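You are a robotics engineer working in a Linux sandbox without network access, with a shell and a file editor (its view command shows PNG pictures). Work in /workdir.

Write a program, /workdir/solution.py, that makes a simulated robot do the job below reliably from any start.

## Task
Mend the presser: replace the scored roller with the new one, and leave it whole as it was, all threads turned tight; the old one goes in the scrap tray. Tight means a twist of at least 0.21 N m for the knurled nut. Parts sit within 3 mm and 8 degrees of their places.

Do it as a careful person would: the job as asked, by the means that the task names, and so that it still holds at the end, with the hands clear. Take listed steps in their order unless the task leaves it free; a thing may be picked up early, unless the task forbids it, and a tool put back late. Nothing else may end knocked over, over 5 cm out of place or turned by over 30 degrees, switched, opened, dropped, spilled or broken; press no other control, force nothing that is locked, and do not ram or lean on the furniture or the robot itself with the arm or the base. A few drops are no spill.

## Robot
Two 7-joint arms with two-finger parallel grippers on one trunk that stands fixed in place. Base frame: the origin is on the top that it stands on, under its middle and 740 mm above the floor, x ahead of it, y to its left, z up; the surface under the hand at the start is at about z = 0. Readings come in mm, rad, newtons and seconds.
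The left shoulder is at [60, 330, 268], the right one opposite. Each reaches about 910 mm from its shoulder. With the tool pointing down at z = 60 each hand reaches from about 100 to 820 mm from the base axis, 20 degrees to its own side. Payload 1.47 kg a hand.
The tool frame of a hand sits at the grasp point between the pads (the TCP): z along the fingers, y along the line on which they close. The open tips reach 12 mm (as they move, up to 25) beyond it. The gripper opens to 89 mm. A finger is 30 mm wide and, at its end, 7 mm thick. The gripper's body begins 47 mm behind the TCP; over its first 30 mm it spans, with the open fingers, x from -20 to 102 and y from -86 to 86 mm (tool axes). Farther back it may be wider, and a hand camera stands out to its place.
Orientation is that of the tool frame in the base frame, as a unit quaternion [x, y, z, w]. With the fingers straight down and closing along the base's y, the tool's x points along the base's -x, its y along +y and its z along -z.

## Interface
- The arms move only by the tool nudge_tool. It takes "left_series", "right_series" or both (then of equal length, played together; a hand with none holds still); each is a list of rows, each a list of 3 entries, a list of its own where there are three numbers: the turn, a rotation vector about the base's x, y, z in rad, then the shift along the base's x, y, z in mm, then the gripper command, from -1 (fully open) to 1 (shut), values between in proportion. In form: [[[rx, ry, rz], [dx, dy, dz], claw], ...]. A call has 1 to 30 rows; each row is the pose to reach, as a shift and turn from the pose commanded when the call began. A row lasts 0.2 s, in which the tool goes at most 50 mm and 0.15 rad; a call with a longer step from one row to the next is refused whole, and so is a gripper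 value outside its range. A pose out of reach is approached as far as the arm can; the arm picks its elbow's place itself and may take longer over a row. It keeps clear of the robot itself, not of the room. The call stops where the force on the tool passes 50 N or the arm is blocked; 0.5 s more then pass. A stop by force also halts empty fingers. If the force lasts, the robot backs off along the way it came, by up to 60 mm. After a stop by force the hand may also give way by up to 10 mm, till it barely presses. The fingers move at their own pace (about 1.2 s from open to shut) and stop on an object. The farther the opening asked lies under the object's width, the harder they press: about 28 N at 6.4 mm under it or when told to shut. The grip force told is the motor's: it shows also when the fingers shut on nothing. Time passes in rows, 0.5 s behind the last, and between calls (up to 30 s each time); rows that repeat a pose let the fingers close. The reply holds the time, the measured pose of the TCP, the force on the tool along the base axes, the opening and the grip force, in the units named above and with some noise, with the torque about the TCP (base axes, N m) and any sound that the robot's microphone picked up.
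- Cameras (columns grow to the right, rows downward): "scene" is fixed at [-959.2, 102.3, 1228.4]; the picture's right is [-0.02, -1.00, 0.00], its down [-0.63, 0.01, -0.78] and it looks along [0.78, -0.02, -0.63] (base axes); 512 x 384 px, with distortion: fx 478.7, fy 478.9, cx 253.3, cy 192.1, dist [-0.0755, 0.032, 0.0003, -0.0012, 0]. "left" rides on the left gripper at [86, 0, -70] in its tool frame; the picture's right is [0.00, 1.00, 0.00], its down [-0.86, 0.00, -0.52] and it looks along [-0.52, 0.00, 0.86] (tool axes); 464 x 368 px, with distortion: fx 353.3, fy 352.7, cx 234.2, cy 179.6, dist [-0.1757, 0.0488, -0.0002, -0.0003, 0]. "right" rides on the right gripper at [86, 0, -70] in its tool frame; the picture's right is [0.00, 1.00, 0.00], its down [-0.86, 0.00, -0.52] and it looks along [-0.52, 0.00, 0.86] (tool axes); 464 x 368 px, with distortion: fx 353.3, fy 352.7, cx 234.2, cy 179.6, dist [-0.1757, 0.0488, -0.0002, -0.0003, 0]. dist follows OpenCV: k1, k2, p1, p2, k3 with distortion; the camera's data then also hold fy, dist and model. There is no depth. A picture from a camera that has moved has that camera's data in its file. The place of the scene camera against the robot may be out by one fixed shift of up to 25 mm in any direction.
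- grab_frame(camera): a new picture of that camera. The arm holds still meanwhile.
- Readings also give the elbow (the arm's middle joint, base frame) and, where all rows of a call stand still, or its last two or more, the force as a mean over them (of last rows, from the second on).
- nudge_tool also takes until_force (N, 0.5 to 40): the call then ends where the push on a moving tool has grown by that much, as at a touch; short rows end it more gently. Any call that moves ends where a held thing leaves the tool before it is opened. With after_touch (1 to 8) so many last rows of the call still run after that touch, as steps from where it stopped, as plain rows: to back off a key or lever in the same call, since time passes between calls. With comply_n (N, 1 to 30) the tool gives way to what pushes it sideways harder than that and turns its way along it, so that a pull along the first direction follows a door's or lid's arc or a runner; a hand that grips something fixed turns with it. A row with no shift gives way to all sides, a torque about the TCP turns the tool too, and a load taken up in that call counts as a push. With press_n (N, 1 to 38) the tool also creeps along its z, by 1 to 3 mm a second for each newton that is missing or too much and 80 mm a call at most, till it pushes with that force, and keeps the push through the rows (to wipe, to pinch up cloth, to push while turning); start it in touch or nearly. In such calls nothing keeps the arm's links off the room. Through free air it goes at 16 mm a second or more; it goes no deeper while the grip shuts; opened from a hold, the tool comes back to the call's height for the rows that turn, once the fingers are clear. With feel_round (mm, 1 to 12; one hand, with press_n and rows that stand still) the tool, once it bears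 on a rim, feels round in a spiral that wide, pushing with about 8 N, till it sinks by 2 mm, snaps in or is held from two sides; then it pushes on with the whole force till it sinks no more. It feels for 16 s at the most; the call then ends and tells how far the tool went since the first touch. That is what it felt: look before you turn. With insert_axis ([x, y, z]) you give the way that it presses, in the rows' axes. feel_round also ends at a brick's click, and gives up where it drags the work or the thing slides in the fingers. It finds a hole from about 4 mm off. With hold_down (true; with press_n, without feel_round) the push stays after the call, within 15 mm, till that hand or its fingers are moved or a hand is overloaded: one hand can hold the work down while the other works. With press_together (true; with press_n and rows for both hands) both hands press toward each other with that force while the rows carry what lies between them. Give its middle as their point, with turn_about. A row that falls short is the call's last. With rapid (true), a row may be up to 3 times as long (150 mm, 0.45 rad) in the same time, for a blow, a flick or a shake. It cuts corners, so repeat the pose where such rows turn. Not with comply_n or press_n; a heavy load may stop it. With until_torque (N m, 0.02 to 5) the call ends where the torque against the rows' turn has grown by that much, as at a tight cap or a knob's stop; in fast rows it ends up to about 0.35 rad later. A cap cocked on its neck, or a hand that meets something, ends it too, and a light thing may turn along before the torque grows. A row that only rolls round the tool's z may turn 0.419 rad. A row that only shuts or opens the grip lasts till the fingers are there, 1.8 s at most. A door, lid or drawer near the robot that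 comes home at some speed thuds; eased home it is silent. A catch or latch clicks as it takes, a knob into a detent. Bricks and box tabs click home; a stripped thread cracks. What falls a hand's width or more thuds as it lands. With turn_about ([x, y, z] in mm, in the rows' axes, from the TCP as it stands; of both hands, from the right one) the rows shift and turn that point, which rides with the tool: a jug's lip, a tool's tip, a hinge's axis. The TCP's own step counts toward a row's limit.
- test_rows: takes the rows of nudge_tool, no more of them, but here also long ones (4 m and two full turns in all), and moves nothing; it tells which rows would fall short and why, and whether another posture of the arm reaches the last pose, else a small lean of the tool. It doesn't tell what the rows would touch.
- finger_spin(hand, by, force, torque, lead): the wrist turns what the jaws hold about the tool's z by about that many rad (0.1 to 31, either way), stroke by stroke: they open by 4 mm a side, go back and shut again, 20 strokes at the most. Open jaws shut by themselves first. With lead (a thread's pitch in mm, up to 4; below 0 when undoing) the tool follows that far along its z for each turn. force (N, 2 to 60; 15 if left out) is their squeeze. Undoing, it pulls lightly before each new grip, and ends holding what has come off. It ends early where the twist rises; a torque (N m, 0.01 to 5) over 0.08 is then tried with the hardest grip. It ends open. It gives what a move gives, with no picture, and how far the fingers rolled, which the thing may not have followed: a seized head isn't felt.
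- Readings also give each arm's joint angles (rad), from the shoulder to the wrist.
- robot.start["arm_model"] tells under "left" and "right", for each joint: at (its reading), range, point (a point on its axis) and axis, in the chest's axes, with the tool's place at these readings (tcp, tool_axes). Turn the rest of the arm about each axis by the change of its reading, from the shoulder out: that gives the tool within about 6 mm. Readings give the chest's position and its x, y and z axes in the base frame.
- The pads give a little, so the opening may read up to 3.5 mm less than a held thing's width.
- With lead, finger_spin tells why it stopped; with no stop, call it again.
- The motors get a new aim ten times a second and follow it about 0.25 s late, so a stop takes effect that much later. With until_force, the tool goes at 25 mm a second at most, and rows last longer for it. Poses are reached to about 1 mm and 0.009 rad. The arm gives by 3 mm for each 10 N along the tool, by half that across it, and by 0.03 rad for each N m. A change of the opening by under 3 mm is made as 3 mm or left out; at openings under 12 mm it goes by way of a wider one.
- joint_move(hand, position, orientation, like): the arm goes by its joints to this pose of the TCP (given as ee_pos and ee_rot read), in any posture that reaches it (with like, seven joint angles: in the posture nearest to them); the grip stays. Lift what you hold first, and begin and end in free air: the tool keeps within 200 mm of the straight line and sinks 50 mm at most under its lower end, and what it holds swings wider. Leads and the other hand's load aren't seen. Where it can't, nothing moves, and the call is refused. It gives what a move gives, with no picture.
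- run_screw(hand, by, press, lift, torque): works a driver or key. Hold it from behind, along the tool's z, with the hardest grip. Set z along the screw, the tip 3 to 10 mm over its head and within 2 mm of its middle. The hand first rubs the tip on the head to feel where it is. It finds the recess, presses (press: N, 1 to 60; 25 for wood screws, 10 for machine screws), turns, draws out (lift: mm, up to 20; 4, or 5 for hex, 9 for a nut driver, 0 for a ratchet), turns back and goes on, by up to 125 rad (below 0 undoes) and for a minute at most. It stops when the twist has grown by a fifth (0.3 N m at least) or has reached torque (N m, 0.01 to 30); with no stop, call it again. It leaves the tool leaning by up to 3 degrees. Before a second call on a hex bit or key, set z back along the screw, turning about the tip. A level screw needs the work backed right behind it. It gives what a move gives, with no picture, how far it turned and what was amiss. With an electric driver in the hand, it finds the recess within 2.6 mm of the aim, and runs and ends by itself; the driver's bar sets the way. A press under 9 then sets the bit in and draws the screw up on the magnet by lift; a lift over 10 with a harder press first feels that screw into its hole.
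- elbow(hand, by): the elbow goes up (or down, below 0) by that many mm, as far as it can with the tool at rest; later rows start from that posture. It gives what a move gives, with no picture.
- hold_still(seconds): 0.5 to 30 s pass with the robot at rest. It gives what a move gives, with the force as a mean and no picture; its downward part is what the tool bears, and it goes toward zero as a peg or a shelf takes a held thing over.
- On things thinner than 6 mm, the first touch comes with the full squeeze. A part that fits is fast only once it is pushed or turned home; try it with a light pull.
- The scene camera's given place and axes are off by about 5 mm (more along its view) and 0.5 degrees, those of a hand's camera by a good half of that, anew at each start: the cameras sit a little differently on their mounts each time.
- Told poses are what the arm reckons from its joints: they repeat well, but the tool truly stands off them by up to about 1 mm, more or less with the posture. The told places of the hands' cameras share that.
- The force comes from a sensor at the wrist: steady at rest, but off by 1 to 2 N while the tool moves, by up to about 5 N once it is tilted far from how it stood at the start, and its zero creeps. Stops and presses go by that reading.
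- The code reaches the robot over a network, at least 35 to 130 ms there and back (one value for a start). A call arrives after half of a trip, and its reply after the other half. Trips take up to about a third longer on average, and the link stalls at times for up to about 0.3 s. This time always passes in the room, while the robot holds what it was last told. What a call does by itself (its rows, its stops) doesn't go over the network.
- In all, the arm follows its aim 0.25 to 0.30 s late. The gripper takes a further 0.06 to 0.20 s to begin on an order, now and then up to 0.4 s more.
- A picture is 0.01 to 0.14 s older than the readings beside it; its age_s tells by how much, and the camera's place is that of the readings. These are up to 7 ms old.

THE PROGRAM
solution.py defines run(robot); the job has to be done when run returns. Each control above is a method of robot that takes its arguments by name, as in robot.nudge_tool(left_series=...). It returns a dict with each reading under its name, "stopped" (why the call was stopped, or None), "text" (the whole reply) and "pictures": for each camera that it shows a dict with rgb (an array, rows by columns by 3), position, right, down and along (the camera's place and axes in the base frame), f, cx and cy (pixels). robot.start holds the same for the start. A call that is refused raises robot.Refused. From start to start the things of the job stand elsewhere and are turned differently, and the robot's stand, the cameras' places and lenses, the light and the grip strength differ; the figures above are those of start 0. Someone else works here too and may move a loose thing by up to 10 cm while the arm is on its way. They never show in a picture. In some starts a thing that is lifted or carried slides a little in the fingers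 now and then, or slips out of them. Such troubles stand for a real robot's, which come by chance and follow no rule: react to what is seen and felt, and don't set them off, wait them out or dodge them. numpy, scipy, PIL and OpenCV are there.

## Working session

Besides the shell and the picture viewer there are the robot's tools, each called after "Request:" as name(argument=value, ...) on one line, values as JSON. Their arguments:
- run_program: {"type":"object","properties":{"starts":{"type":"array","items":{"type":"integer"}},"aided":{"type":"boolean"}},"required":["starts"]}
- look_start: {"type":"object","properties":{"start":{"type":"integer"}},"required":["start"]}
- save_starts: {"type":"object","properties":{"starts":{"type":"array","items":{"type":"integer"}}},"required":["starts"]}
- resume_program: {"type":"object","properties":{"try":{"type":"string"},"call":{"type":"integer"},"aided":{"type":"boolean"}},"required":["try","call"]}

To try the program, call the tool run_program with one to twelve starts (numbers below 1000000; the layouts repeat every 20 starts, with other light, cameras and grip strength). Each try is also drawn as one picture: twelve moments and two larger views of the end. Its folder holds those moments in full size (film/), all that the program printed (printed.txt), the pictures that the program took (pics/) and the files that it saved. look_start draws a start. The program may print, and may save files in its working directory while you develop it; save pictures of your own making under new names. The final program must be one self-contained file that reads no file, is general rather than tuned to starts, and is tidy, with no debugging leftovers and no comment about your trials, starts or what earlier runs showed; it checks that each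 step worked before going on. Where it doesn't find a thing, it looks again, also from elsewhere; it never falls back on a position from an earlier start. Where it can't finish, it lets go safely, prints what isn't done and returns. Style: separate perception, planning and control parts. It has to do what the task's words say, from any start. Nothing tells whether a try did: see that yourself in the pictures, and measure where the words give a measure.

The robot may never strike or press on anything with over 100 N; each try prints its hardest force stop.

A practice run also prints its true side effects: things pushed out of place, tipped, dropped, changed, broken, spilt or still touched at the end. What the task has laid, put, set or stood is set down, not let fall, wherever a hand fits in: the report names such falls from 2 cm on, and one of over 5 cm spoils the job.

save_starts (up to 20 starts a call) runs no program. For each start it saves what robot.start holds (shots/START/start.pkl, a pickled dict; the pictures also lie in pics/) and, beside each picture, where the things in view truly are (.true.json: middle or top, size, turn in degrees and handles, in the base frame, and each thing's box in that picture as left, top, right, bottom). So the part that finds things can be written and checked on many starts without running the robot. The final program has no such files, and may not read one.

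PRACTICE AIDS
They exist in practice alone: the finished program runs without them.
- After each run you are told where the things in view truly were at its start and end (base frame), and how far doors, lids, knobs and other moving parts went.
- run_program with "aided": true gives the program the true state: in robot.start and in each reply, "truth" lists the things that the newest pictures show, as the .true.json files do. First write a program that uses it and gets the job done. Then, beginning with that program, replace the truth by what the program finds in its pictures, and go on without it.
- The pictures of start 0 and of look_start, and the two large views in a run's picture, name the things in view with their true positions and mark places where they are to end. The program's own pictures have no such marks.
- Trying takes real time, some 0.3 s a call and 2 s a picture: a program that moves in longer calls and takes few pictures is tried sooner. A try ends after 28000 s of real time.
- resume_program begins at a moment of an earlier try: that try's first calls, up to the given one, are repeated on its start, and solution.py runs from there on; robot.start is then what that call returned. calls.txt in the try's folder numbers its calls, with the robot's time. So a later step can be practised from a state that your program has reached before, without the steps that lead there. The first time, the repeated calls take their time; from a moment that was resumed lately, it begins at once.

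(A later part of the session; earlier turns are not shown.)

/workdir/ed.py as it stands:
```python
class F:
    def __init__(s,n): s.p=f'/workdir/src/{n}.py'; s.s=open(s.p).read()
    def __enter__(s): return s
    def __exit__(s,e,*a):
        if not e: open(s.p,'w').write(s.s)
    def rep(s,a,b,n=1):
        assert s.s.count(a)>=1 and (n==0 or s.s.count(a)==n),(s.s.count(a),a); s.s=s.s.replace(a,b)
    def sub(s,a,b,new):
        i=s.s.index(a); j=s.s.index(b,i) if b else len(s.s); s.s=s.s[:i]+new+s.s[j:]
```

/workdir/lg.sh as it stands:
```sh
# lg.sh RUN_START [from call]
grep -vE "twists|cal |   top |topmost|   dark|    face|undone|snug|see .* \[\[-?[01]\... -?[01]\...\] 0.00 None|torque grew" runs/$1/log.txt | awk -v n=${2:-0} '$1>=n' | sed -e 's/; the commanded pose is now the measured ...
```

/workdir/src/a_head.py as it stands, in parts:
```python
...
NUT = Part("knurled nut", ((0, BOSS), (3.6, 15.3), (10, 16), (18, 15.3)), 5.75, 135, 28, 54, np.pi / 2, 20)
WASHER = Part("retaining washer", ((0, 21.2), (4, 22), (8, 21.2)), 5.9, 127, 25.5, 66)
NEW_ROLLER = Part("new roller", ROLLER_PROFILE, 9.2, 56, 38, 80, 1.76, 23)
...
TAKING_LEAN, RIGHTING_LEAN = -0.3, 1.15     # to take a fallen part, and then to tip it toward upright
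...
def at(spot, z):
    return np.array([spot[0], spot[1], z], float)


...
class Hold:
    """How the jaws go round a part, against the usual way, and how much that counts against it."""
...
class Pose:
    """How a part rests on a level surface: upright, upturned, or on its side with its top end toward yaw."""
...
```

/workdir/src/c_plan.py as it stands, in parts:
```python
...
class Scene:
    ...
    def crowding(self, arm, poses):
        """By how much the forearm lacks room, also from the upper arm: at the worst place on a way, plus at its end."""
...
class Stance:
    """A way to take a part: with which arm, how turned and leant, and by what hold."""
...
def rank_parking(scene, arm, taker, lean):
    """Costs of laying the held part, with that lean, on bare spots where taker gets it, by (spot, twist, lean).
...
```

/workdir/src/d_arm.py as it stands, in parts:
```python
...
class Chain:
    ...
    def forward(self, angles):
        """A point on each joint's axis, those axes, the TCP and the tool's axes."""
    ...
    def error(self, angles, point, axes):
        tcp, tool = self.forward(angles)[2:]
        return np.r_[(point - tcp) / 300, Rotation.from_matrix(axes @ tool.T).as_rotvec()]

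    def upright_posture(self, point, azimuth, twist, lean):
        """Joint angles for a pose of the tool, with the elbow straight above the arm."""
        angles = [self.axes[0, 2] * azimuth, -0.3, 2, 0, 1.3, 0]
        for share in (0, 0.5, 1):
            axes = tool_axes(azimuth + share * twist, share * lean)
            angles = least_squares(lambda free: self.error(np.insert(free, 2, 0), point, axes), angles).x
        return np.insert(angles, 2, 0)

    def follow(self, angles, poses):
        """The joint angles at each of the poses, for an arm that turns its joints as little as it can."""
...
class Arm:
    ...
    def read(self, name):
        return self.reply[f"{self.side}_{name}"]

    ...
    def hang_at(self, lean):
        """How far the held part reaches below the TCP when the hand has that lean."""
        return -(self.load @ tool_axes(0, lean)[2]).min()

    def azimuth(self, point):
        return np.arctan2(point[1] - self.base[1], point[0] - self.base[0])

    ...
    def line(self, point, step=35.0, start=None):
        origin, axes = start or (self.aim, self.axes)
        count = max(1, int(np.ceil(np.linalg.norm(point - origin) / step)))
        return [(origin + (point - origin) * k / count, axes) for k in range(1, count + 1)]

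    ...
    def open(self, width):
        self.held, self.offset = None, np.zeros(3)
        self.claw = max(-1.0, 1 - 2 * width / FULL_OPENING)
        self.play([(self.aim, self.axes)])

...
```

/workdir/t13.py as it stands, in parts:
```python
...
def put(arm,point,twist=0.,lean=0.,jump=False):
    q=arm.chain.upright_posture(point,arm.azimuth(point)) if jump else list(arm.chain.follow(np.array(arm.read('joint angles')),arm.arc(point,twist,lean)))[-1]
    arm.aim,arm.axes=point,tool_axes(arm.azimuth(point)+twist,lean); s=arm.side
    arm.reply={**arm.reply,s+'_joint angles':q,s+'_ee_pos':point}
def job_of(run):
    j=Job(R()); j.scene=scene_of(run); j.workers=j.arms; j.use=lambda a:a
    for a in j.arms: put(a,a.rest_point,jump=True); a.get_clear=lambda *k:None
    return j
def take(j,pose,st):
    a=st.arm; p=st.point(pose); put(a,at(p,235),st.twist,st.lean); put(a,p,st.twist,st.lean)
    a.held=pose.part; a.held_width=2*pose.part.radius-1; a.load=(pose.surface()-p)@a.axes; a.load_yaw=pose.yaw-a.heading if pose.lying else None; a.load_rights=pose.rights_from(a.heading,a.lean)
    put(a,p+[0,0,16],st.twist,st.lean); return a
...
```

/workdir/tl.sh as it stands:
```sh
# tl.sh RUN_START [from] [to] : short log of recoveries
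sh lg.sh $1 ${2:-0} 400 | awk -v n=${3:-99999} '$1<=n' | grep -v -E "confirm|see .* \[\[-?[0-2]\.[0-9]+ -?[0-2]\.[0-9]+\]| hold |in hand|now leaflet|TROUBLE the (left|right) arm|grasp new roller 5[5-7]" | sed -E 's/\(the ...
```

```bash
cd /workdir && for s in 61 74; do sh tl.sh 037_start$s 200 | awk '/round [12]/{p=1} p' | grep -E "stance|park|now roller|TROUBLE|round|crowded" | cut -d' ' -f1,3- | sed 's/0\.00/0/g' | head -22; echo; done; sh tl.sh 037_start63 200 | grep -B4 "no way" | cut -d' ' -f1,3- | head -12; grep -c "ELBOW" runs/037*/log.txt; grep -h "ELBOW" runs/037*/log.txt | head -5; grep -c "posture" runs/037*/log.txt;  grep -h "posture" runs/037*/log.txt | head -4;  grep -h "refused" runs/037*/log.txt | head -4
```

```text
449 STEP round 1
452     now roller [21 73 25] tilt 101
481 stance NR right -0.51 0 60 177 0 [21 73] 3
499 park NR [308 -320] 2.09 0 317 43
515     now roller [313 -318 25] tilt 101
516 stance NR right 0.55 -0.30 0 -81 37 [314 -318] 16
517   crowded right [303 -324 31] 0.55 -0.30
535 park NR [308 -320] 0.52 -0.30 281 0.42
548     now roller [317 -314 25] tilt 101
549 stance NR right 0.49 -0.30 30 -52 37 [318 -314] 16
550   crowded right [301 -310 31] 0.49 -0.30
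568 park NR [308 -320] 0.52 -0.30 282 0.42
582     now roller [321 -311 25] tilt 101
583 stance NR right 0.58 -0.30 30 -43 37 [323 -311] 16
584   crowded right [319 -327 31] 0.58 -0.30
606     now roller [343 -336 26] tilt 101
607 stance NR right 0.85 -0.30 30 -20 24 [344 -336] 16
626 park NR [308 -320] 0.52 -0.30 283 0.83
639     now roller [320 -315 25] tilt 101
640 stance NR right 0.44 -0.17 0 -20 37 [321 -314] 16
641   crowded right [310 -320 29] 0.44 -0.17
659 park NR [308 -320] 0.52 -0.17 282 0

253 STEP round 1
256     now roller [51 -163 26] tilt 101
300 stance NR right 1.11 -0.60 25 -40 140 [49 -163] 16
301   crowded right [61 -165 34] 1.11 -0.60
322 park NR [217 279] 1.57 1.15 121 3.13
337     now roller [211 281 35] tilt 0
354 stance NR right -1.57 0 0 24 0 [209 280] 3
376 STEP round 2
379     now roller [71 47 25] tilt 101
388 stance NR right -0.51 -0.17 25 32 0 [69 45] 16
406 park NR [127 99] -1.57 -0.17 307 8.96
419     now roller [123 97 25] tilt 101
420 stance NR right 1.76 -0.30 0 -60 0 [121 95] 16
441 park NR [127 99] 1.57 -0.30 304 0.85
454     now roller [117 102 25] tilt 101
456 stance NR right 1.56 -0.30 30 -34 0 [114 101] 16
477 park NR [127 99] 1.57 -0.30 304 0.54
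490     now roller [114 102 25] tilt 101
494 stance NR right 1.32 -0.30 25 -21 0 [111 101] 16
515 park NR [127 99] 1.57 -0.30 304 0.81
528     now roller [116 97 25] tilt 101
533 stance NR right 1.72 -0.30 30 -10 0 [113 96] 3

351   > right row 3 (right hand): the arm was blocked [the right forearm leant on something, up to 37 N] [492 -88 146] 55 
352   > right row 1 (right hand): the arm was blocked [the right forearm leant on something, up to 14 N] [493 -89 149] 55 
353   > elbow right stopped (right hand): the arm was blocked [right: row 1 the right forearm leant on something, up to 22 N] [490 -88 148] 55 
355   wound right [2.51 -0.34 -2.43 2.60 -0.99 -0.49 0.08]
355 TROUBLE it found no way there; nothing moved
--
536   > right row 5 (right hand): blocked [the right forearm leant on something, up to 49 N] [454 -77 280] 55 
536   ELBOW NEAR right [115 -541 470]
537   > elbow right None [right: row 1] [454 -77 279] 55 
538   wound right [-2.01 0.50 2.52 2.59 1.61 0.32 -2.12]
538 TROUBLE it found no way there; nothing moved
runs/037_start61/log.txt:0
runs/037_start63/log.txt:6
runs/037_start72/log.txt:0
runs/037_start73/log.txt:0
runs/037_start74/log.txt:3
runs/037_start79/log.txt:0
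344 550s   ELBOW NEAR right nudge_tool [204.00 -484.70 477.90]
345 550s   ELBOW NEAR right nudge_tool [203.00 -485.00 479.00]
527 794s   ELBOW NEAR right nudge_tool [273.00 -364.90 472.90]
534 803s   ELBOW NEAR right nudge_tool [90.90 -545.90 470.10]
535 805s   ELBOW NEAR right nudge_tool [118.20 -539.00 472.20]
runs/037_start61/log.txt:0
runs/037_start63/log.txt:0
runs/037_start72/log.txt:1
runs/037_start73/log.txt:2
runs/037_start74/log.txt:0
runs/037_start79/log.txt:0
625 1061s   posture right [265.18 263.89 420.00] [1.24 1.39 0.00 -0.76 -0.00 1.97 -0.00] [1.24 0.12 -0.01 1.56 0.01 0.92 -0.01]
387 645s   posture right [154.66 266.26 420.00] [1.15 1.53 0.00 -0.92 0.66 1.94 -0.53] [1.04 0.05 0.20 1.70 0.69 0.97 -1.15]
635 1171s   posture right [157.25 268.47 420.00] [1.15 1.53 0.00 -0.92 0.65 1.94 -0.53] [1.02 0.05 0.23 1.69 0.68 0.96 -1.13]
```

```bash
cd /workdir && cat t13.py; sed -n 1,40p t14.py; sh tl.sh 037_start63 320 352 | grep -E "stance|park" ;  sh tl.sh 037_start63 500 537 | grep -E "stance|park"
```

```text
# offline: a fake robot to plan with
exec(open('t7.py').read().split("if __name__")[0]); exec(open('src/d_arm.py').read()); exec(open('src/e_job.py').read())
start=pickle.load(open(sorted(glob.glob('/workdir/shots/*/start.pkl'))[0],'rb'))
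class R:
    start=start; Refused=KeyError
    def test_rows(s,**k): return dict(text='every row is in reach')
def put(arm,point,twist=0.,lean=0.,jump=False):
    q=arm.chain.upright_posture(point,arm.azimuth(point)) if jump else list(arm.chain.follow(np.array(arm.read('joint angles')),arm.arc(point,twist,lean)))[-1]
    arm.aim,arm.axes=point,tool_axes(arm.azimuth(point)+twist,lean); s=arm.side
    arm.reply={**arm.reply,s+'_joint angles':q,s+'_ee_pos':point}
def job_of(run):
    j=Job(R()); j.scene=scene_of(run); j.workers=j.arms; j.use=lambda a:a
    for a in j.arms: put(a,a.rest_point,jump=True); a.get_clear=lambda *k:None
    return j
def take(j,pose,st):
    a=st.arm; p=st.point(pose); put(a,at(p,235),st.twist,st.lean); put(a,p,st.twist,st.lean)
    a.held=pose.part; a.held_width=2*pose.part.radius-1; a.load=(pose.surface()-p)@a.axes; a.load_yaw=pose.yaw-a.heading if pose.lying else None; a.load_rights=pose.rights_from(a.heading,a.lean)
    put(a,p+[0,0,16],st.twist,st.lean); return a
class Done(Exception): pass
def stop(*a): raise Done
def fm(x): return '%.2f'%x if isinstance(x,float) else str(np.round(x).tolist()) if isinstance(x,(tuple,np.ndarray)) else str(x)
def note(*a):
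    if a[0] in('stance','park'): print('  ',' '.join(map(fm,a)),end='')
if __name__=='__main__':
    for run in sys.argv[1:]:
        j=job_of(run); j.travel=stop; t=time.process_time(); print(run,end='')
        j.stance(Pose(OLD_ROLLER,j.scene.tray[0],14),j.arms); print(end='\n          ')
        j.stance(j.scene.loose[NEW_ROLLER],j.arms,j.arms); print(' %.1fs'%(time.process_time()-t))
exec(open('t13.py').read().split("if __name__")[0].replace('.split("if __name__")','.split("if __nam"+"e__")') if 0 else open('t13.py').read().rsplit("if __name__",1)[0])
rng=np.random.default_rng(int(sys.argv[1]))
for run in sys.argv[2:]:
    sc=scene_of(run); scene_of_=scene_of; scene_of=lambda r:sc; sc.loose={}; sc.axle_bare=True; n=0
    while n<7:
        spot=sc.axle+rng.uniform(-280,280,2); pose=Pose(NEW_ROLLER,spot,0,rng.uniform(-3,3)); P=pose.surface()
        if level_gap([b for b in sc.fixtures() if b is not MAST_CLAMP],P).min()<0 or sc.room(P).min()<0: continue
        n+=1; j=job_of(run); j.travel=stop; print(run[-2:],np.round(spot),'%.1f'%pose.yaw,end='')
        try: st=j.stance(pose,j.arms,j.arms)
        except Trouble: print('  NONE'); continue
        a=take(j,pose,st); t=time.process_time()
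        try: j.park(a)
        except Done: print(' %.1fs'%(time.process_time()-t), 'R' if a.load_rights else '')
        except Trouble: print('  NO PLACE')
    scene_of=scene_of_
337 533s park NR [488 -109] 0.00 1.15 38 26
507 759s stance NR right 0.26 -0.30 0.00 -81 0.00 [486 -139] 16
525 789s park NR [488 -139] 0.00 1.15 38 4.18
531 800s park NR [458 -79] 0.52 1.15 40 635
```

```bash
cd /workdir && cat > /tmp/p10.py <<'EOF'
from ed import F
with F('d_arm') as f:
    f.rep('''            angles = least_squares(lambda free: self.error(np.insert(free, 2, 0), point, axes), angles).x
''', '''            angles = least_squares(lambda free: self.error(np.insert(free, 2, 0), point, axes), angles,
                                   bounds=([-7, -7, 0.3, -7, -7, -7], 7)).x
''')
s=open('t13.py').read().replace("upright_posture(point,arm.azimuth(point))","upright_posture(point,arm.azimuth(point),twist,lean)").replace("put(a,at(p,235),st.twist,st.lean);","put(a,at(p,235),st.twist,st.lean,True);"); open('t13.py','w').write(s)
EOF
PYTHONPATH=. python /tmp/p10.py; cat > t21.py <<'EOF'
exec(open('t13.py').read().rsplit("if __name__",1)[0])
for run,spot,tw,loose in (('037_start61',(314,-318),.55,{WASHER:(369,-230),NUT:(128,100)}),('037_start74',(121,95),1.76,{WASHER:(396,-167),NUT:(219,130)}),('037_start63',(486,-139),.26,{WASHER:(398,-170),NUT:(278,70)})):
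    j=job_of(run); sc=j.scene; sc.axle_bare=True; sc.loose={p:Pose(p,np.array(s,float)) for p,s in loose.items()}; a=j.arms[1]
    pose=Pose(NEW_ROLLER,np.array(spot,float),0,a.azimuth(spot)+tw); take(j,pose,Stance(a,tw,-.3,Hold()))
    c=rank_parking(sc,a,j.arms[0],RIGHTING_LEAN); print(run,len(c))
    for (s,t,l),v in sorted(c.items(),key=lambda x:x[1])[:14]:
        way=sc.way(a,s,t,l); way+=a.line(at(s,a.hang_at(l)),start=way[-1]); Q=np.array(list(a.chain.follow(a.read('joint angles'),way))); E=np.array([a.chain.forward(q)[0][3] for q in Q])
        print('  ',np.round(s),'%.1f cost %.0f crowd %.0f q4 %.2f q6 %.2f stray %.2f zmax %.0f'%(t,v,sc.crowding(a,way),Q[:,3].max(),Q[:,5].min(),np.abs(np.sin(Q[:,1])*np.sin(Q[:,2])).max(),max(p[2] for p,_ in way)),'elbow',E[-1].round())
EOF
python t21.py
```

```text
037_start61 7
   [ 160. -165.] 1.6 cost 53 crowd 119 q4 3.16 q6 0.64 stray 0.51 zmax 94 elbow [ 212. -454.  492.]
   [ 130. -165.] 1.6 cost 56 crowd 80 q4 3.16 q6 0.66 stray 0.31 zmax 81 elbow [ 188. -283.  532.]
   [ 100. -165.] 1.6 cost 62 crowd 81 q4 3.16 q6 0.68 stray 0.24 zmax 99 elbow [ 194. -292.  531.]
   [ 160. -195.] 2.1 cost 66 crowd 116 q4 3.16 q6 0.69 stray 0.59 zmax 169 elbow [ 245. -418.  483.]
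   [ 280. -255.] -1.0 cost 82 crowd 204 q4 3.16 q6 -0.73 stray 0.88 zmax 81 elbow [-42. -76. 386.]
   [ 160. -225.] 2.1 cost 84 crowd 204 q4 3.16 q6 0.72 stray 0.92 zmax 223 elbow [ 184. -587.  351.]
   [ 100. -105.] 1.0 cost 87 crowd 91 q4 3.16 q6 0.68 stray 0.21 zmax 124 elbow [ 175. -301.  541.]
037_start74 33
   [335. 340.] 0.0 cost 42 crowd 0 q4 2.39 q6 0.07 stray 0.30 zmax 109 elbow [156. -93. 420.]
   [335. 310.] 0.0 cost 45 crowd 0 q4 2.39 q6 0.14 stray 0.23 zmax 109 elbow [ 155. -105.  438.]
   [335. 370.] 0.0 cost 45 crowd 0 q4 2.39 q6 -0.02 stray 0.41 zmax 109 elbow [157. -81. 398.]
   [305. 340.] 0.0 cost 48 crowd 0 q4 2.39 q6 0.08 stray 0.29 zmax 109 elbow [145. -93. 428.]
   [365. 340.] 0.0 cost 49 crowd 0 q4 2.39 q6 0.05 stray 0.32 zmax 109 elbow [111. -70. 404.]
   [305. 370.] 0.0 cost 51 crowd 0 q4 2.39 q6 -0.01 stray 0.39 zmax 109 elbow [146. -81. 407.]
   [305. 310.] 0.0 cost 51 crowd 0 q4 2.39 q6 0.16 stray 0.21 zmax 109 elbow [ 144. -106.  445.]
   [485. 340.] -0.5 cost 55 crowd 0 q4 2.39 q6 -0.82 stray 0.52 zmax 109 elbow [171. -54. 285.]
   [365. 370.] 0.0 cost 55 crowd 0 q4 2.39 q6 -0.05 stray 0.44 zmax 109 elbow [126. -64. 383.]
   [ 155. -170.] 1.6 cost 57 crowd 0 q4 2.77 q6 0.67 stray 0.32 zmax 223 elbow [ 171. -291.  542.]
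   [ 125. -170.] 1.6 cost 58 crowd 0 q4 2.79 q6 0.67 stray 0.31 zmax 201 elbow [ 166. -284.  542.]
   [515. 340.] -0.5 cost 60 crowd 73 q4 2.39 q6 -0.72 stray 0.40 zmax 109 elbow [148. -89. 118.]
   [455. 340.] -0.5 cost 63 crowd 0 q4 2.39 q6 -0.91 stray 0.61 zmax 109 elbow [151. -50. 226.]
   [485. 370.] -0.5 cost 65 crowd 19 q4 2.39 q6 -0.78 stray 0.33 zmax 109 elbow [ 92. -54. 160.]
037_start63 13
   [ 490. -110.] 0.0 cost 35 crowd 126 q4 2.70 q6 -1.45 stray 0.67 zmax 80 elbow [ 342. -393.  339.]
   [460. -80.] 0.5 cost 40 crowd 0 q4 2.58 q6 0.12 stray 0.15 zmax 88 elbow [ 227. -329.  514.]
   [ 460. -110.] 0.5 cost 48 crowd 0 q4 2.64 q6 0.14 stray 0.09 zmax 88 elbow [ 218. -326.  520.]
   [ 160. -170.] 1.6 cost 59 crowd 16 q4 2.95 q6 0.60 stray 0.37 zmax 256 elbow [ 188. -294.  534.]
   [ 130. -170.] 1.6 cost 63 crowd 23 q4 2.98 q6 0.61 stray 0.37 zmax 265 elbow [ 167. -286.  542.]
   [ 160. -200.] 2.1 cost 73 crowd 0 q4 2.84 q6 0.67 stray 0.25 zmax 239 elbow [ 209. -276.  520.]
   [ 100. -170.] 1.6 cost 73 crowd 28 q4 2.99 q6 0.62 stray 0.35 zmax 266 elbow [ 164. -275.  541.]
   [ 190. -200.] 2.1 cost 77 crowd 0 q4 2.80 q6 0.65 stray 0.27 zmax 230 elbow [ 218. -282.  516.]
   [ 280. -260.] -1.0 cost 85 crowd 191 q4 3.16 q6 -0.10 stray 0.67 zmax 81 elbow [-106. -185.  468.]
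   [ 130. -200.] 2.1 cost 87 crowd 0 q4 2.87 q6 0.68 stray 0.25 zmax 261 elbow [ 199. -265.  523.]
   [ 160. -230.] 2.1 cost 94 crowd 0 q4 2.88 q6 0.64 stray 0.38 zmax 239 elbow [ 206. -310.  527.]
   [550. 370.] -0.5 cost 97 crowd 50 q4 1.98 q6 0.30 stray 0.59 zmax 335 elbow [187. -61. 251.]
   [490. 310.] -1.0 cost 120 crowd 0 q4 1.98 q6 0.83 stray 0.14 zmax 335 elbow [153. -48. 288.]
```

```bash
cd /workdir && wc -l src/*.py && cat build.sh && ls runs | tail -20
```

```text
  200 src/a_head.py
  349 src/b_see.py
  277 src/c_plan.py
  350 src/d_arm.py
  592 src/e_job.py
   50 src/z_dev.py
 1818 total
cd /workdir
if [ "$1" = final ]; then cat src/[a-e]_*.py | grep -vE '^\s*note\(' > solution.py
elif [ -n "$1" ]; then cat src/[a-e]_*.py stage/$1.py src/z_dev.py > solution.py
else cat src/[a-e]_*.py src/z_dev.py > solution.py; fi
python -c "import ast;ast.parse(open('solution.py').read())"
034_start63
034_start67
034_start72
034_start73
034_start74
034_start77
034_start79
035_start73
036_start61
036_start63
036_start72
036_start73
036_start74
036_start79
037_start61
037_start63
037_start72
037_start73
037_start74
037_start79
```

```bash
cd /workdir && cat src/a_head.py src/c_plan.py
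```

```text
"""Mend the presser: take off nut, washer and scored roller, fit the new roller and rebuild.

Lengths are in mm and angles in rad, in the base frame unless stated otherwise. A hand's
"heading" is the way its camera side faces; its "twist" is that heading measured from the
line that runs from the arm's foot to the hand.
"""
from contextlib import suppress
from dataclasses import dataclass, replace
from functools import cache
from heapq import heappop, heappush
from itertools import chain, groupby, product

import cv2
import numpy as np
from scipy.optimize import least_squares, minimize
from scipy.spatial.transform import Rotation


# ======================================================================================
# The things of the job
# ======================================================================================

@dataclass(frozen=True)
class Part:
    """A round part with a bore, as it stands upright."""
    name: str
    profile: tuple      # (height, radius) along its side, from the underside up
    bore: float         # radius of the hole
    seat: float         # height of its underside on the presser
    grip: float         # height of the TCP over its underside when it is held
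    opening: float      # of the jaws, to pass round it
    slant: float = 0.0  # of its axis from upright when it lies on its side; 0 if it cannot
    waist: float = 0.0  # how far from its underside the TCP takes it then

    @property
    def height(self):
        return self.profile[-1][0]

    @property
    def face(self):
        return self.profile[-1][1]

    @property
    def radius(self):
        return max(radius for _, radius in self.profile)

    def rim(self, upturned):
        """Radius of the widest flat face that shows from above."""
        return max(self.face, self.profile[0][1] * upturned)


BOSS = 9.7                          # radius of the collar on the nut's underside
ROLLER_PROFILE = ((0, 27), (5, 29), (20, 28.8), (45, 24), (70, 17.4))
NUT = Part("knurled nut", ((0, BOSS), (3.6, 15.3), (10, 16), (18, 15.3)), 5.75, 135, 28, 54, np.pi / 2, 20)
WASHER = Part("retaining washer", ((0, 21.2), (4, 22), (8, 21.2)), 5.9, 127, 25.5, 66)
NEW_ROLLER = Part("new roller", ROLLER_PROFILE, 9.2, 56, 38, 80, 1.76, 23)
OLD_ROLLER = Part("scored roller", ROLLER_PROFILE, 9.2, 56, 51, 80, 1.76, 23)

STUD_TOP, STUD_END = 151.0, 4.1     # height and radius of the flat end of the threaded stud
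THREAD_PITCH, THREAD_LENGTH = 1.5, 9.0
THREAD_MOUTH = NUT.seat + THREAD_LENGTH   # height of the nut's underside where it meets the thread
TORQUE_AIM, TORQUE_LEAST = 0.36, 0.27   # N m; both leave a margin over what counts as tight
BEAM_TOP, BEAM_HALF_WIDTH, BEAM_BACK, BEAM_FRONT = 50.0, 25.0, -27.0, 197.0
CLAMPS, CLAMP_HALF, CLAMP_TOP = (75.0, 170.0), (13.0, 51.0), 66.0
TRAY_HALF, TRAY_RIM, TRAY_FLOOR = np.array([75.0, 65.0]), 40.0, 4.0

MIDDLE = (280.0, 60.0)              # of the ground that the arms work on
FULL_OPENING = 88.8
LYING_GRIP = 28.0                   # height of the TCP for a part that lies on its side
PALM, WRIST = 47.0, 247.0           # from the TCP back to the gripper's body and to the wrist
FOREARM = 342.0                     # from the wrist to the bend beside the elbow
TRAVEL_HEIGHT = 235.0               # of an empty hand's TCP, well over the presser
HIGH = 335.0                        # the same for ways over things of unknown height
SURVEY_HEIGHT = 420.0
REST_HEIGHT = 450.0
CAMERA_DOWN_LEAN = 0.54             # with this lean of the tool its camera looks straight down
FAR_LEAN = 0.8
TAKING_LEAN, RIGHTING_LEAN = -0.3, 1.15     # to take a fallen part, and then to tip it toward upright


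class Trouble(Exception):
    """A step did not go as planned."""


class Blocked(Trouble):
    """An arm did not get to the end of a move."""


class Lost(Trouble):
    """The held part is no longer between the jaws."""

    def __init__(self, part, place):
        super().__init__(f"the {part.name} slipped from the hand")
        self.part, self.place = part, place


def wrap(angle):
    return (angle + np.pi) % (2 * np.pi) - np.pi


def unit(angle):
    return np.stack([np.cos(angle), np.sin(angle)], -1)


def distance(a, b):
    return float(np.linalg.norm(np.subtract(a[:2], b[:2])))


def at(spot, z):
    return np.array([spot[0], spot[1], z], float)


def tool_axes(heading, lean=0.0):
    """Axes (as columns) of a tool that points down, leant about its closing line."""
    c, s = unit(heading)
    level = np.array([[c, s, 0], [s, -c, 0], [0, 0, -1.0]])
    return level @ Rotation.from_rotvec([0, lean, 0]).as_matrix()


@dataclass(frozen=True)
class Hold:
    """How the jaws go round a part, against the usual way, and how much that counts against it."""
    cost: float = 0.0
    narrower: float = 0.0
    higher: float = 0.0
    aside: float = 0.0      # across a lying part, so that a finger finds room and rolls it over
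    skew: float = 0.0       # of the heading from a lying part's axis; a quarter turn takes it by its ends


@dataclass
class Pose:
    """How a part rests on a level surface: upright, upturned, or on its side with its top end toward yaw."""
    part: Part
    spot: np.ndarray    # under its middle
    level: float = 0.0
    yaw: float | None = None
    upturned: bool = False

    @property
    def lying(self):
        return self.yaw is not None

    @property
    def fallen(self):
        return self.lying or self.upturned

    @property
    def top(self):
        return self.level + (2 * self.part.radius if self.lying else self.part.height)

    def axes(self):
        """The part's own axes as columns, the last one along its bore."""
        return Rotation.from_euler("ZY", [self.yaw, self.part.slant] if self.lying else [0, np.pi * self.upturned]).as_matrix()

    def end_for_end(self):
        return replace(self, yaw=wrap(self.yaw + np.pi)) if self.lying else replace(self, upturned=not self.upturned)

    def matches(self, other, leeway):
        """Whether another pose has the same part on the same level, the same way round and within leeway."""
        return (self.part is other.part and self.level == other.level and distance(self.spot, other.spot) < leeway
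                and self.axes()[:, 2] @ other.axes()[:, 2] > 0.7)

    def surface(self):
        """Points on rings round the part's side."""
        rays = unit(np.arange(20) * np.pi / 10)
        points = np.vstack([np.insert(radius * rays, 2, height - self.part.height / 2, axis=1)
                            for height, radius in self.part.profile]) @ self.axes().T
        return points + at(self.spot, self.level - points[:, 2].min())

    def rights_from(self, heading, lean):
        """Whether the part, taken with that heading and lean, gets a quarter turn nearer to upright at RIGHTING_LEAN."""
        if self.lying:
            return bool(np.cos(heading - self.yaw) > 0.7 and RIGHTING_LEAN - lean > self.part.slant - 0.45)
        return bool(self.upturned and RIGHTING_LEAN - lean > np.pi / 2 - 0.2)

    def holds(self):
        """The holds to choose from: a tall part may be taken by its upper end, a lying one askew or by both ends."""
        holds = [Hold(), Hold(15, narrower=12)]
        if not self.lying:
            return holds + [Hold(70, 16, higher=24)] * (self.part.height > 60)
        holds.append(Hold(60, -8, skew=np.pi / 2))
        for side in (-1, 1):
            holds += [Hold(30, 12, aside=12 * side), Hold(25, -4, skew=0.25 * side), Hold(55, -8, skew=0.5 * side),
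                      Hold(80, -8, aside=10 * side, skew=np.pi / 2), Hold(100, -8, skew=np.pi / 2 + 0.35 * side)]
        return holds

    def grip_point(self, hold=Hold(), lean=0.0):
        """Where the TCP goes to take the part; a leant hand needs more room for its fingertips."""
        part, base = self.part, self.level + hold.higher + 10 * abs(lean)
        if self.lying:
            along = part.waist - part.height / 2 if hold.skew < 1 else 0
            return at(self.spot + along * unit(self.yaw) + hold.aside * unit(self.yaw + np.pi / 2), base + LYING_GRIP)
        return at(self.spot, base + (max(part.grip - 2.5, part.height - 12) if self.upturned else part.grip))

    def squared(self, point, heading):
        """The pose that a lying part takes between jaws that shut at point with that heading."""
        if not self.lying:
            return self
        return replace(self, spot=point[:2] + (self.spot - point[:2]) @ unit(heading) * unit(heading),
                       yaw=heading + np.pi / 2 * round(wrap(self.yaw - heading) / (np.pi / 2)))


# ======================================================================================
# Planning
# ======================================================================================

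@dataclass
class Block:
    """An upright obstacle: a rectangle with rounded corners, from the table up to top."""
    centre: np.ndarray
    half: tuple
    yaw: float
    rounding: float
    top: float

    def level_gap(self, points):
        """Level distance of each point from the block's ground plan, below zero inside it."""
        offset = points[..., :2] - self.centre
        local = np.abs(offset @ unit(np.array([self.yaw, self.yaw + np.pi / 2])).T) - self.half
        return np.linalg.norm(np.maximum(local, 0), axis=-1) + np.minimum(local.max(-1), 0) - self.rounding

    def gap(self, points):
        return np.maximum(self.level_gap(points), points[..., 2] - self.top)


def post(centre, radius, top):
    return Block(np.array(centre[:2], float), (0, 0), 0.0, radius, top)


def level_gap(blocks, points):
    return np.min([block.level_gap(points) for block in blocks], axis=0)


MAP_STEP = 5.0
UNKNOWN_TOP, WALL_TOP = 280.0, 400.0    # how high things on ground not seen to be bare may be: as a rule, and at most
WAY_MARGIN = 16.0
ARM_FEET = [post((60, 330), 65, 400), post((60, -330), 65, 400)]
MAST, MAST_FOOT, MAST_CLAMP = post((0, 0), 25, 700), post((0, 0), 47, 50), Block(np.array([-18.0, 0]), (92, 30), 0.0, 0, 108)
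FOREARM_RADIUS = 48.0
ELBOW_BEND = 2.9                        # an arm that is asked to fold further swings its elbow aside
# Balls round the forearm: how far from the wrist, toward the elbow joint, along that joint and along the wrist joint.
FOREARM_BALLS = np.array([(back, 0, side * by_elbow, side * by_wrist) for side in (-1, 1) for back, by_elbow, by_wrist in
                          ((0, 0, 45), (70, 0, 45), (140, 0, 0), (220, 25, 0), (310, 55, 0))]
                         + [(FOREARM, 1, side * 90, 0) for side in (-1, 1)])
LEANS = (0.0, -0.17, 0.17, -0.3, 0.35, -0.45, 0.5, -0.6, 0.7, 0.9)
STANCE_TWISTS = np.radians(np.arange(-165, 166, 15))


@cache
def hand_outline(opening, leant):
    """Points on fingertips, links, body, camera and wrist, in the tool frame; a far leant wrist may stand out to any side."""
    half = opening / 2
    layers = [(-15, 15, half - 9, half + 8, 22, 6), (-15, 15, half, half + 28, -12, 7), (-20, 20, 0, half + 42, -30, 15),
              (-20, 102, 0, 45, -PALM, 15), (-42, 115, 0, 50, -77, 20)]
    hand = [(x, side * y, z) for x0, x1, y0, y1, z, step in layers for side in (-1, 1)
            for x in np.linspace(x0, x1, int((x1 - x0) / 15) + 2) for y in np.linspace(y0, y1, int((y1 - y0) / step) + 2)]
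    rings = [(48, z) for z in np.arange(110, WRIST + 60, 32)] + [(85, WRIST - 30), (85, WRIST + 30)] * leant
    return np.array(hand + [(*(radius * unit(k * np.pi / 4)), -z) for radius, z in rings for k in range(8)])


def placed(outline, poses):
    """The points of an outline, given in the tool frame, at each of the poses."""
    return np.array([outline @ axes.T + point for point, axes in poses])


class Scene:
    """What has been seen: where the things are and where the table is bare."""

    def __init__(self):
        self.axle = self.beam_angle = self.tray = None
        self.axle_bare = False
        self.loose = {}                 # the poses of the parts that are off the presser
        self.last_seen = {}
        self.grid = level_grid(MIDDLE, 0, 700, MAP_STEP)
        self.free = np.zeros(self.grid.shape[:2], bool)
        self.distances = np.full(self.grid.shape[:2], np.inf)

    def map_ground(self, views):
        """Leaves as unknown only the ground that was never seen to be bare or to be under a known thing."""
        self.free |= np.any([view.bare_behind(self.grid) for view in views], axis=0)
        self.free |= level_gap(self.fixtures() + self.loose_blocks(), self.grid) < 20
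        unknown = cv2.morphologyEx((~self.free).astype(np.uint8), cv2.MORPH_OPEN, np.ones((5, 5)))
        self.distances = MAP_STEP * (cv2.distanceTransform(1 - unknown, cv2.DIST_L2, 5) - cv2.distanceTransform(unknown, cv2.DIST_L2, 5))

    def room(self, points):
        """Level distance of each point from unknown ground, below zero over it."""
        cells = np.clip(np.rint((points[..., :2] - self.grid[0, 0, :2]) / MAP_STEP), 0, len(self.grid) - 1).astype(int)
        return self.distances[cells[..., 1], cells[..., 0]]

    def presser(self):
        """The beam, its clamps and the axle with what is on it."""
        along = unit(self.beam_angle)
        beam = Block(self.axle + along * (BEAM_BACK + BEAM_FRONT) / 2, ((BEAM_FRONT - BEAM_BACK) / 2, BEAM_HALF_WIDTH),
                     self.beam_angle, 0, BEAM_TOP)
        clamps = [Block(self.axle + along * way, CLAMP_HALF, self.beam_angle, 0, CLAMP_TOP) for way in CLAMPS]
        stack = [(10, STUD_TOP)] if self.axle_bare else [(OLD_ROLLER.radius, 105), (WASHER.radius, NUT.seat + NUT.height)]
        return [beam] + clamps + [post(self.axle, radius, top) for radius, top in stack]

    def tray_blocks(self):
        """The tray's floor and its four walls."""
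        centre, yaw = self.tray
        walls = [Block(centre + TRAY_HALF[k % 2] * unit(yaw + k * np.pi / 2), (0, TRAY_HALF[1 - k % 2]),
                       yaw + k * np.pi / 2, 4, TRAY_RIM) for k in range(4)]
        return [Block(centre, tuple(TRAY_HALF), yaw, 0, TRAY_FLOOR)] + walls

    def fixtures(self):
        return ARM_FEET + [MAST, MAST_FOOT, MAST_CLAMP] + self.presser() + self.tray_blocks()

    def loose_blocks(self, without=None):
        return [post(pose.spot, pose.part.radius + pose.lying * pose.part.height / 4, pose.top)
                for pose in self.loose.values() if pose.part is not without]

    def surfaces(self):
        """The levels that a part may rest on, each with a test of whether points lie over it."""
        beam, floor, axle = self.presser()[0], self.tray_blocks()[0], post(self.axle, OLD_ROLLER.radius, STUD_TOP)
        solids = ARM_FEET + [MAST_FOOT, beam, floor]
        return [(0.0, lambda points: (level_gap(solids, points) > 0) & (self.room(points) > 0)),
                (TRAY_FLOOR, lambda points: floor.level_gap(points) < 0),
                (BEAM_TOP, lambda points: (beam.level_gap(points) < 0) & (axle.level_gap(points) > 0))]

    def skyline(self, points):
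        """Height of what stands near each point; a loose part counts wherever someone may have pushed it."""
        tops = [block.top * (block.level_gap(points) < 20) for block in self.fixtures() if block.top < HIGH]
        tops += [block.top * (block.level_gap(points) < 100) for block in self.loose_blocks()]
        return np.max(tops + [UNKNOWN_TOP * (self.room(points) < 12)], axis=0)

    def raise_way(self, arm, poses, floor):
        """Sets the poses of a way just high enough, and not under floor, for arm and load to clear all below them."""
        hands, level = placed(arm.outline, poses), poses[0][0][2]
        needed = np.maximum(np.minimum(level + (self.skyline(hands) + WAY_MARGIN - hands[..., 2]).max(1), HIGH), floor)
        order = np.arange(len(poses))
        heights = np.maximum((needed - 35 * np.maximum(np.abs(order[:, None] - order) - 1, 0)).max(1), level - 35 * order)
        return [(at(point, z), axes) for (point, axes), z in zip(poses, heights)]

    def way(self, arm, spot, twist, lean, floor=0.0):
        """Poses to over a spot, just high enough for the things on the way and, with an empty hand, down to travel height."""
        level = [(arm.aim, arm.axes)] + arm.arc(at(spot, arm.aim[2]), twist, lean)
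        if not arm.held:
            floor = np.linspace(max(arm.aim[2], TRAVEL_HEIGHT), TRAVEL_HEIGHT, len(level))
        way = self.raise_way(arm, level, floor)
        way = arm.line(way[0][0]) + way[1:]
        return way if arm.held else way + arm.line(at(spot, TRAVEL_HEIGHT), start=way[-1])

    def doubtful(self, arm, poses):
        """For each pose, whether the hand is close to something that may stand on unknown ground."""
        hands = placed(arm.outline, poses)
        return ((self.room(hands) < 12) & (hands[..., 2] < WALL_TOP)).any(1)

    def crowding(self, arm, poses):
        """By how much the forearm lacks room, also from the upper arm: at the worst place on a way, plus at its end."""
        postures = np.array(list(arm.chain.follow(np.array(arm.read("joint angles")), poses)))
        balls = np.array([arm.chain.forearm(angles) for angles in postures])
        tops = np.where(FOREARM_BALLS[:, 0] > FOREARM / 2, WALL_TOP, UNKNOWN_TOP)
        gaps = [np.hypot(np.maximum(0, self.room(balls)), np.maximum(0, balls[..., 2] - tops))]
        gaps += [block.gap(balls) for block in self.presser()]
        lack = np.maximum(0, FOREARM_RADIUS + 15 - np.min(gaps, axis=(0, 2)))
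        lack += 300 * np.maximum(0, postures[:, 3] - ELBOW_BEND)
        return lack.max() + lack[-1]


def best_first(costs, surcharge):
    """The choices in the order of cost plus surcharge; the surcharge, never negative, is reckoned only where it matters."""
    queue = sorted((cost, k, False, choice) for k, (choice, cost) in enumerate(costs.items()))
    while queue:
        cost, k, final, choice = heappop(queue)
        if final:
            yield choice
        else:
            heappush(queue, (cost + surcharge(*choice), k, True, choice))


def stretch_cost(arm, spot):
    """Low where an arm works at ease; close to its foot the elbow swings far out behind."""
    radius = distance(spot, arm.base)
    return 2.0 * max(0, 245 - radius) + 0.02 * abs(radius - 380) + 0.5 * max(0, radius - 620)


def stance_costs(scene, arm, blocks, point, twists, lean, opening):
    """For each twist, how cramped the arm is among the blocks with its TCP at point; infinite where it does not fit."""
    tools = [tool_axes(arm.azimuth(point) + twist, lean) for twist in twists]
    hands = placed(hand_outline(opening, bool(lean > FAR_LEAN)), product([point], tools))
    known = np.min([block.gap(hands) for block in blocks], axis=(0, 2))
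    room = scene.room(hands).min(-1)
    gaps = np.minimum(known, room)
    shoulder = np.linalg.norm(hands[..., :2] - arm.base * [1, -1], axis=-1).min(-1)
    stretch = np.array([stretch_cost(arm, point - WRIST * tool[:, 2]) for tool in tools])
    costs = (np.maximum(0, 25 - gaps) + 15 * np.maximum(0, 3 - gaps) + np.maximum(0, 20 - room)
             + 0.5 * np.maximum(0, 160 - shoulder) + 3 * np.abs(twists) + stretch)
    fits = (known > -8) & (room > -25) & (stretch < 110) if lean < RIGHTING_LEAN else (gaps > 12) & (stretch < 40)
    return np.where(fits & (shoulder > 80) & (np.abs(twists) < 3.0), costs, np.inf)


@dataclass(frozen=True)
class Stance:
    """A way to take a part: with which arm, how turned and leant, and by what hold."""
    arm: "Arm"
    twist: float
    lean: float
    hold: Hold

    def point(self, pose):
        return pose.grip_point(self.hold, self.lean)

    def likeness(self, other, spot):
        """From 0 for stances whose jaws close along different lines at that spot to 1 for the same stance."""
        turn = self.arm.azimuth(spot) + self.twist - other.arm.azimuth(spot) - other.twist
        same_side = self.arm is other.arm and np.cos(turn) > 0
        same_line = abs(np.sin(turn)) < 0.4 and self.hold.aside == other.hold.aside
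        return same_line * (2 + same_side + (self.lean == other.lean) + (self.hold == other.hold)) / 5


def rank_stances(scene, arms, pose):
    """Ways to take a part in that pose, each with its cost."""
    costs, part, blocks = {}, pose.part, scene.fixtures() + scene.loose_blocks(pose.part)
    for arm, lean, hold in product(arms, LEANS, pose.holds()):
        point = pose.grip_point(hold, lean)
        azimuth = arm.azimuth(point)
        twists = wrap(pose.yaw + hold.skew - azimuth + np.arange(2) * np.pi) if pose.lying else STANCE_TWISTS
        for twist, cost in zip(twists, stance_costs(scene, arm, blocks, point, twists, lean, part.opening - hold.narrower)):
            if pose.rights_from(azimuth + twist, lean):
                cost += 40 * abs(lean - TAKING_LEAN) - 45
            elif lean:
                cost += 100 * abs(lean) + 40 * (not pose.fallen)
            if cost < np.inf:
                costs[Stance(arm, twist, lean, hold)] = cost + hold.cost
    return costs


def rank_parking(scene, arm, taker, lean):
    """Costs of laying the held part, with that lean, on bare spots where taker gets it, by (spot, twist, lean).

    A fallen part that is laid as it is needs room for the hand that is to stand it up.
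    """
    part, spots = arm.held, level_grid(scene.axle, 0, 360, 30.0).reshape(-1, 3)[:, :2]
    scrap = post(scene.tray[0], OLD_ROLLER.radius + 5, TRAY_FLOOR + OLD_ROLLER.height)
    blocks = scene.fixtures() + scene.loose_blocks(part) + [scrap]
    room, gaps = scene.room(spots), level_gap(blocks, spots)
    cramp = np.maximum(0, 200 - level_gap(ARM_FEET, spots)) + np.maximum(0, 130 - MAST.level_gap(spots))
    length = np.linalg.norm(spots - arm.aim[:2], axis=-1) + np.linalg.norm(spots - scene.axle, axis=-1)
    spot_costs = 0.15 * np.maximum(0, 130 - room) + 0.5 * np.maximum(0, 75 - gaps) + 0.3 * cramp + 0.05 * length
    bare = (spots[:, 0] > 90) & (room > 65) & (gaps > part.radius + 30)
    twists, costs = np.radians(np.arange(-120, 121, 30)), {}
    for k in sorted(np.flatnonzero(bare), key=lambda k: spot_costs[k]):
        spot = tuple(spots[k])
        if len(costs) < 200 and stretch_cost(taker, spot) < 10:
            stances = stance_costs(scene, arm, blocks, at(spot, arm.hang_at(lean)), twists, lean, arm.release_opening)
            if arm.load_fallen and lean < RIGHTING_LEAN:
                taking, righting = (stance_costs(scene, arm, blocks, at(spot, 40), wrap(twists + arm.load_yaw), next_lean, part.opening)
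                                    for next_lean in (TAKING_LEAN, RIGHTING_LEAN))
                stances += 150 + taking + np.minimum(righting, 100)
            costs |= {(spot, twist, lean): spot_costs[k] + cost + 2 * abs(twist - arm.twist)
                      for twist, cost in zip(twists, stances) if cost < np.inf}
    return costs


def longest_run(values, allowed):
    """First and last value of the longest unbroken run of allowed ones."""
    runs = [[value for value, _ in run] for ok, run in groupby(zip(values, allowed), lambda pair: pair[1]) if ok]
    run = max(runs, key=len, default=[0.0])
    return run[0], run[-1]


class HoleSearch:
    """Keeps the odds of where a bore lies against its pin while tries come down beside it."""

    def __init__(self, play, spread):
        steps = np.arange(-5, 5.1, 0.2)
        self.grid = np.stack(np.meshgrid(steps, steps), -1)
        self.odds = (1 + (self.grid ** 2).sum(-1) / (2 * spread ** 2)) ** -2
        self.play = play

    def missed(self, offset):
        self.odds *= np.where(np.linalg.norm(self.grid - offset, axis=-1) < self.play, 0.15, 1)

    def best(self):
        chance = cv2.GaussianBlur(self.odds, (0, 0), 2.5 * self.play)
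        return self.grid[np.unravel_index(chance.argmax(), chance.shape)]
```

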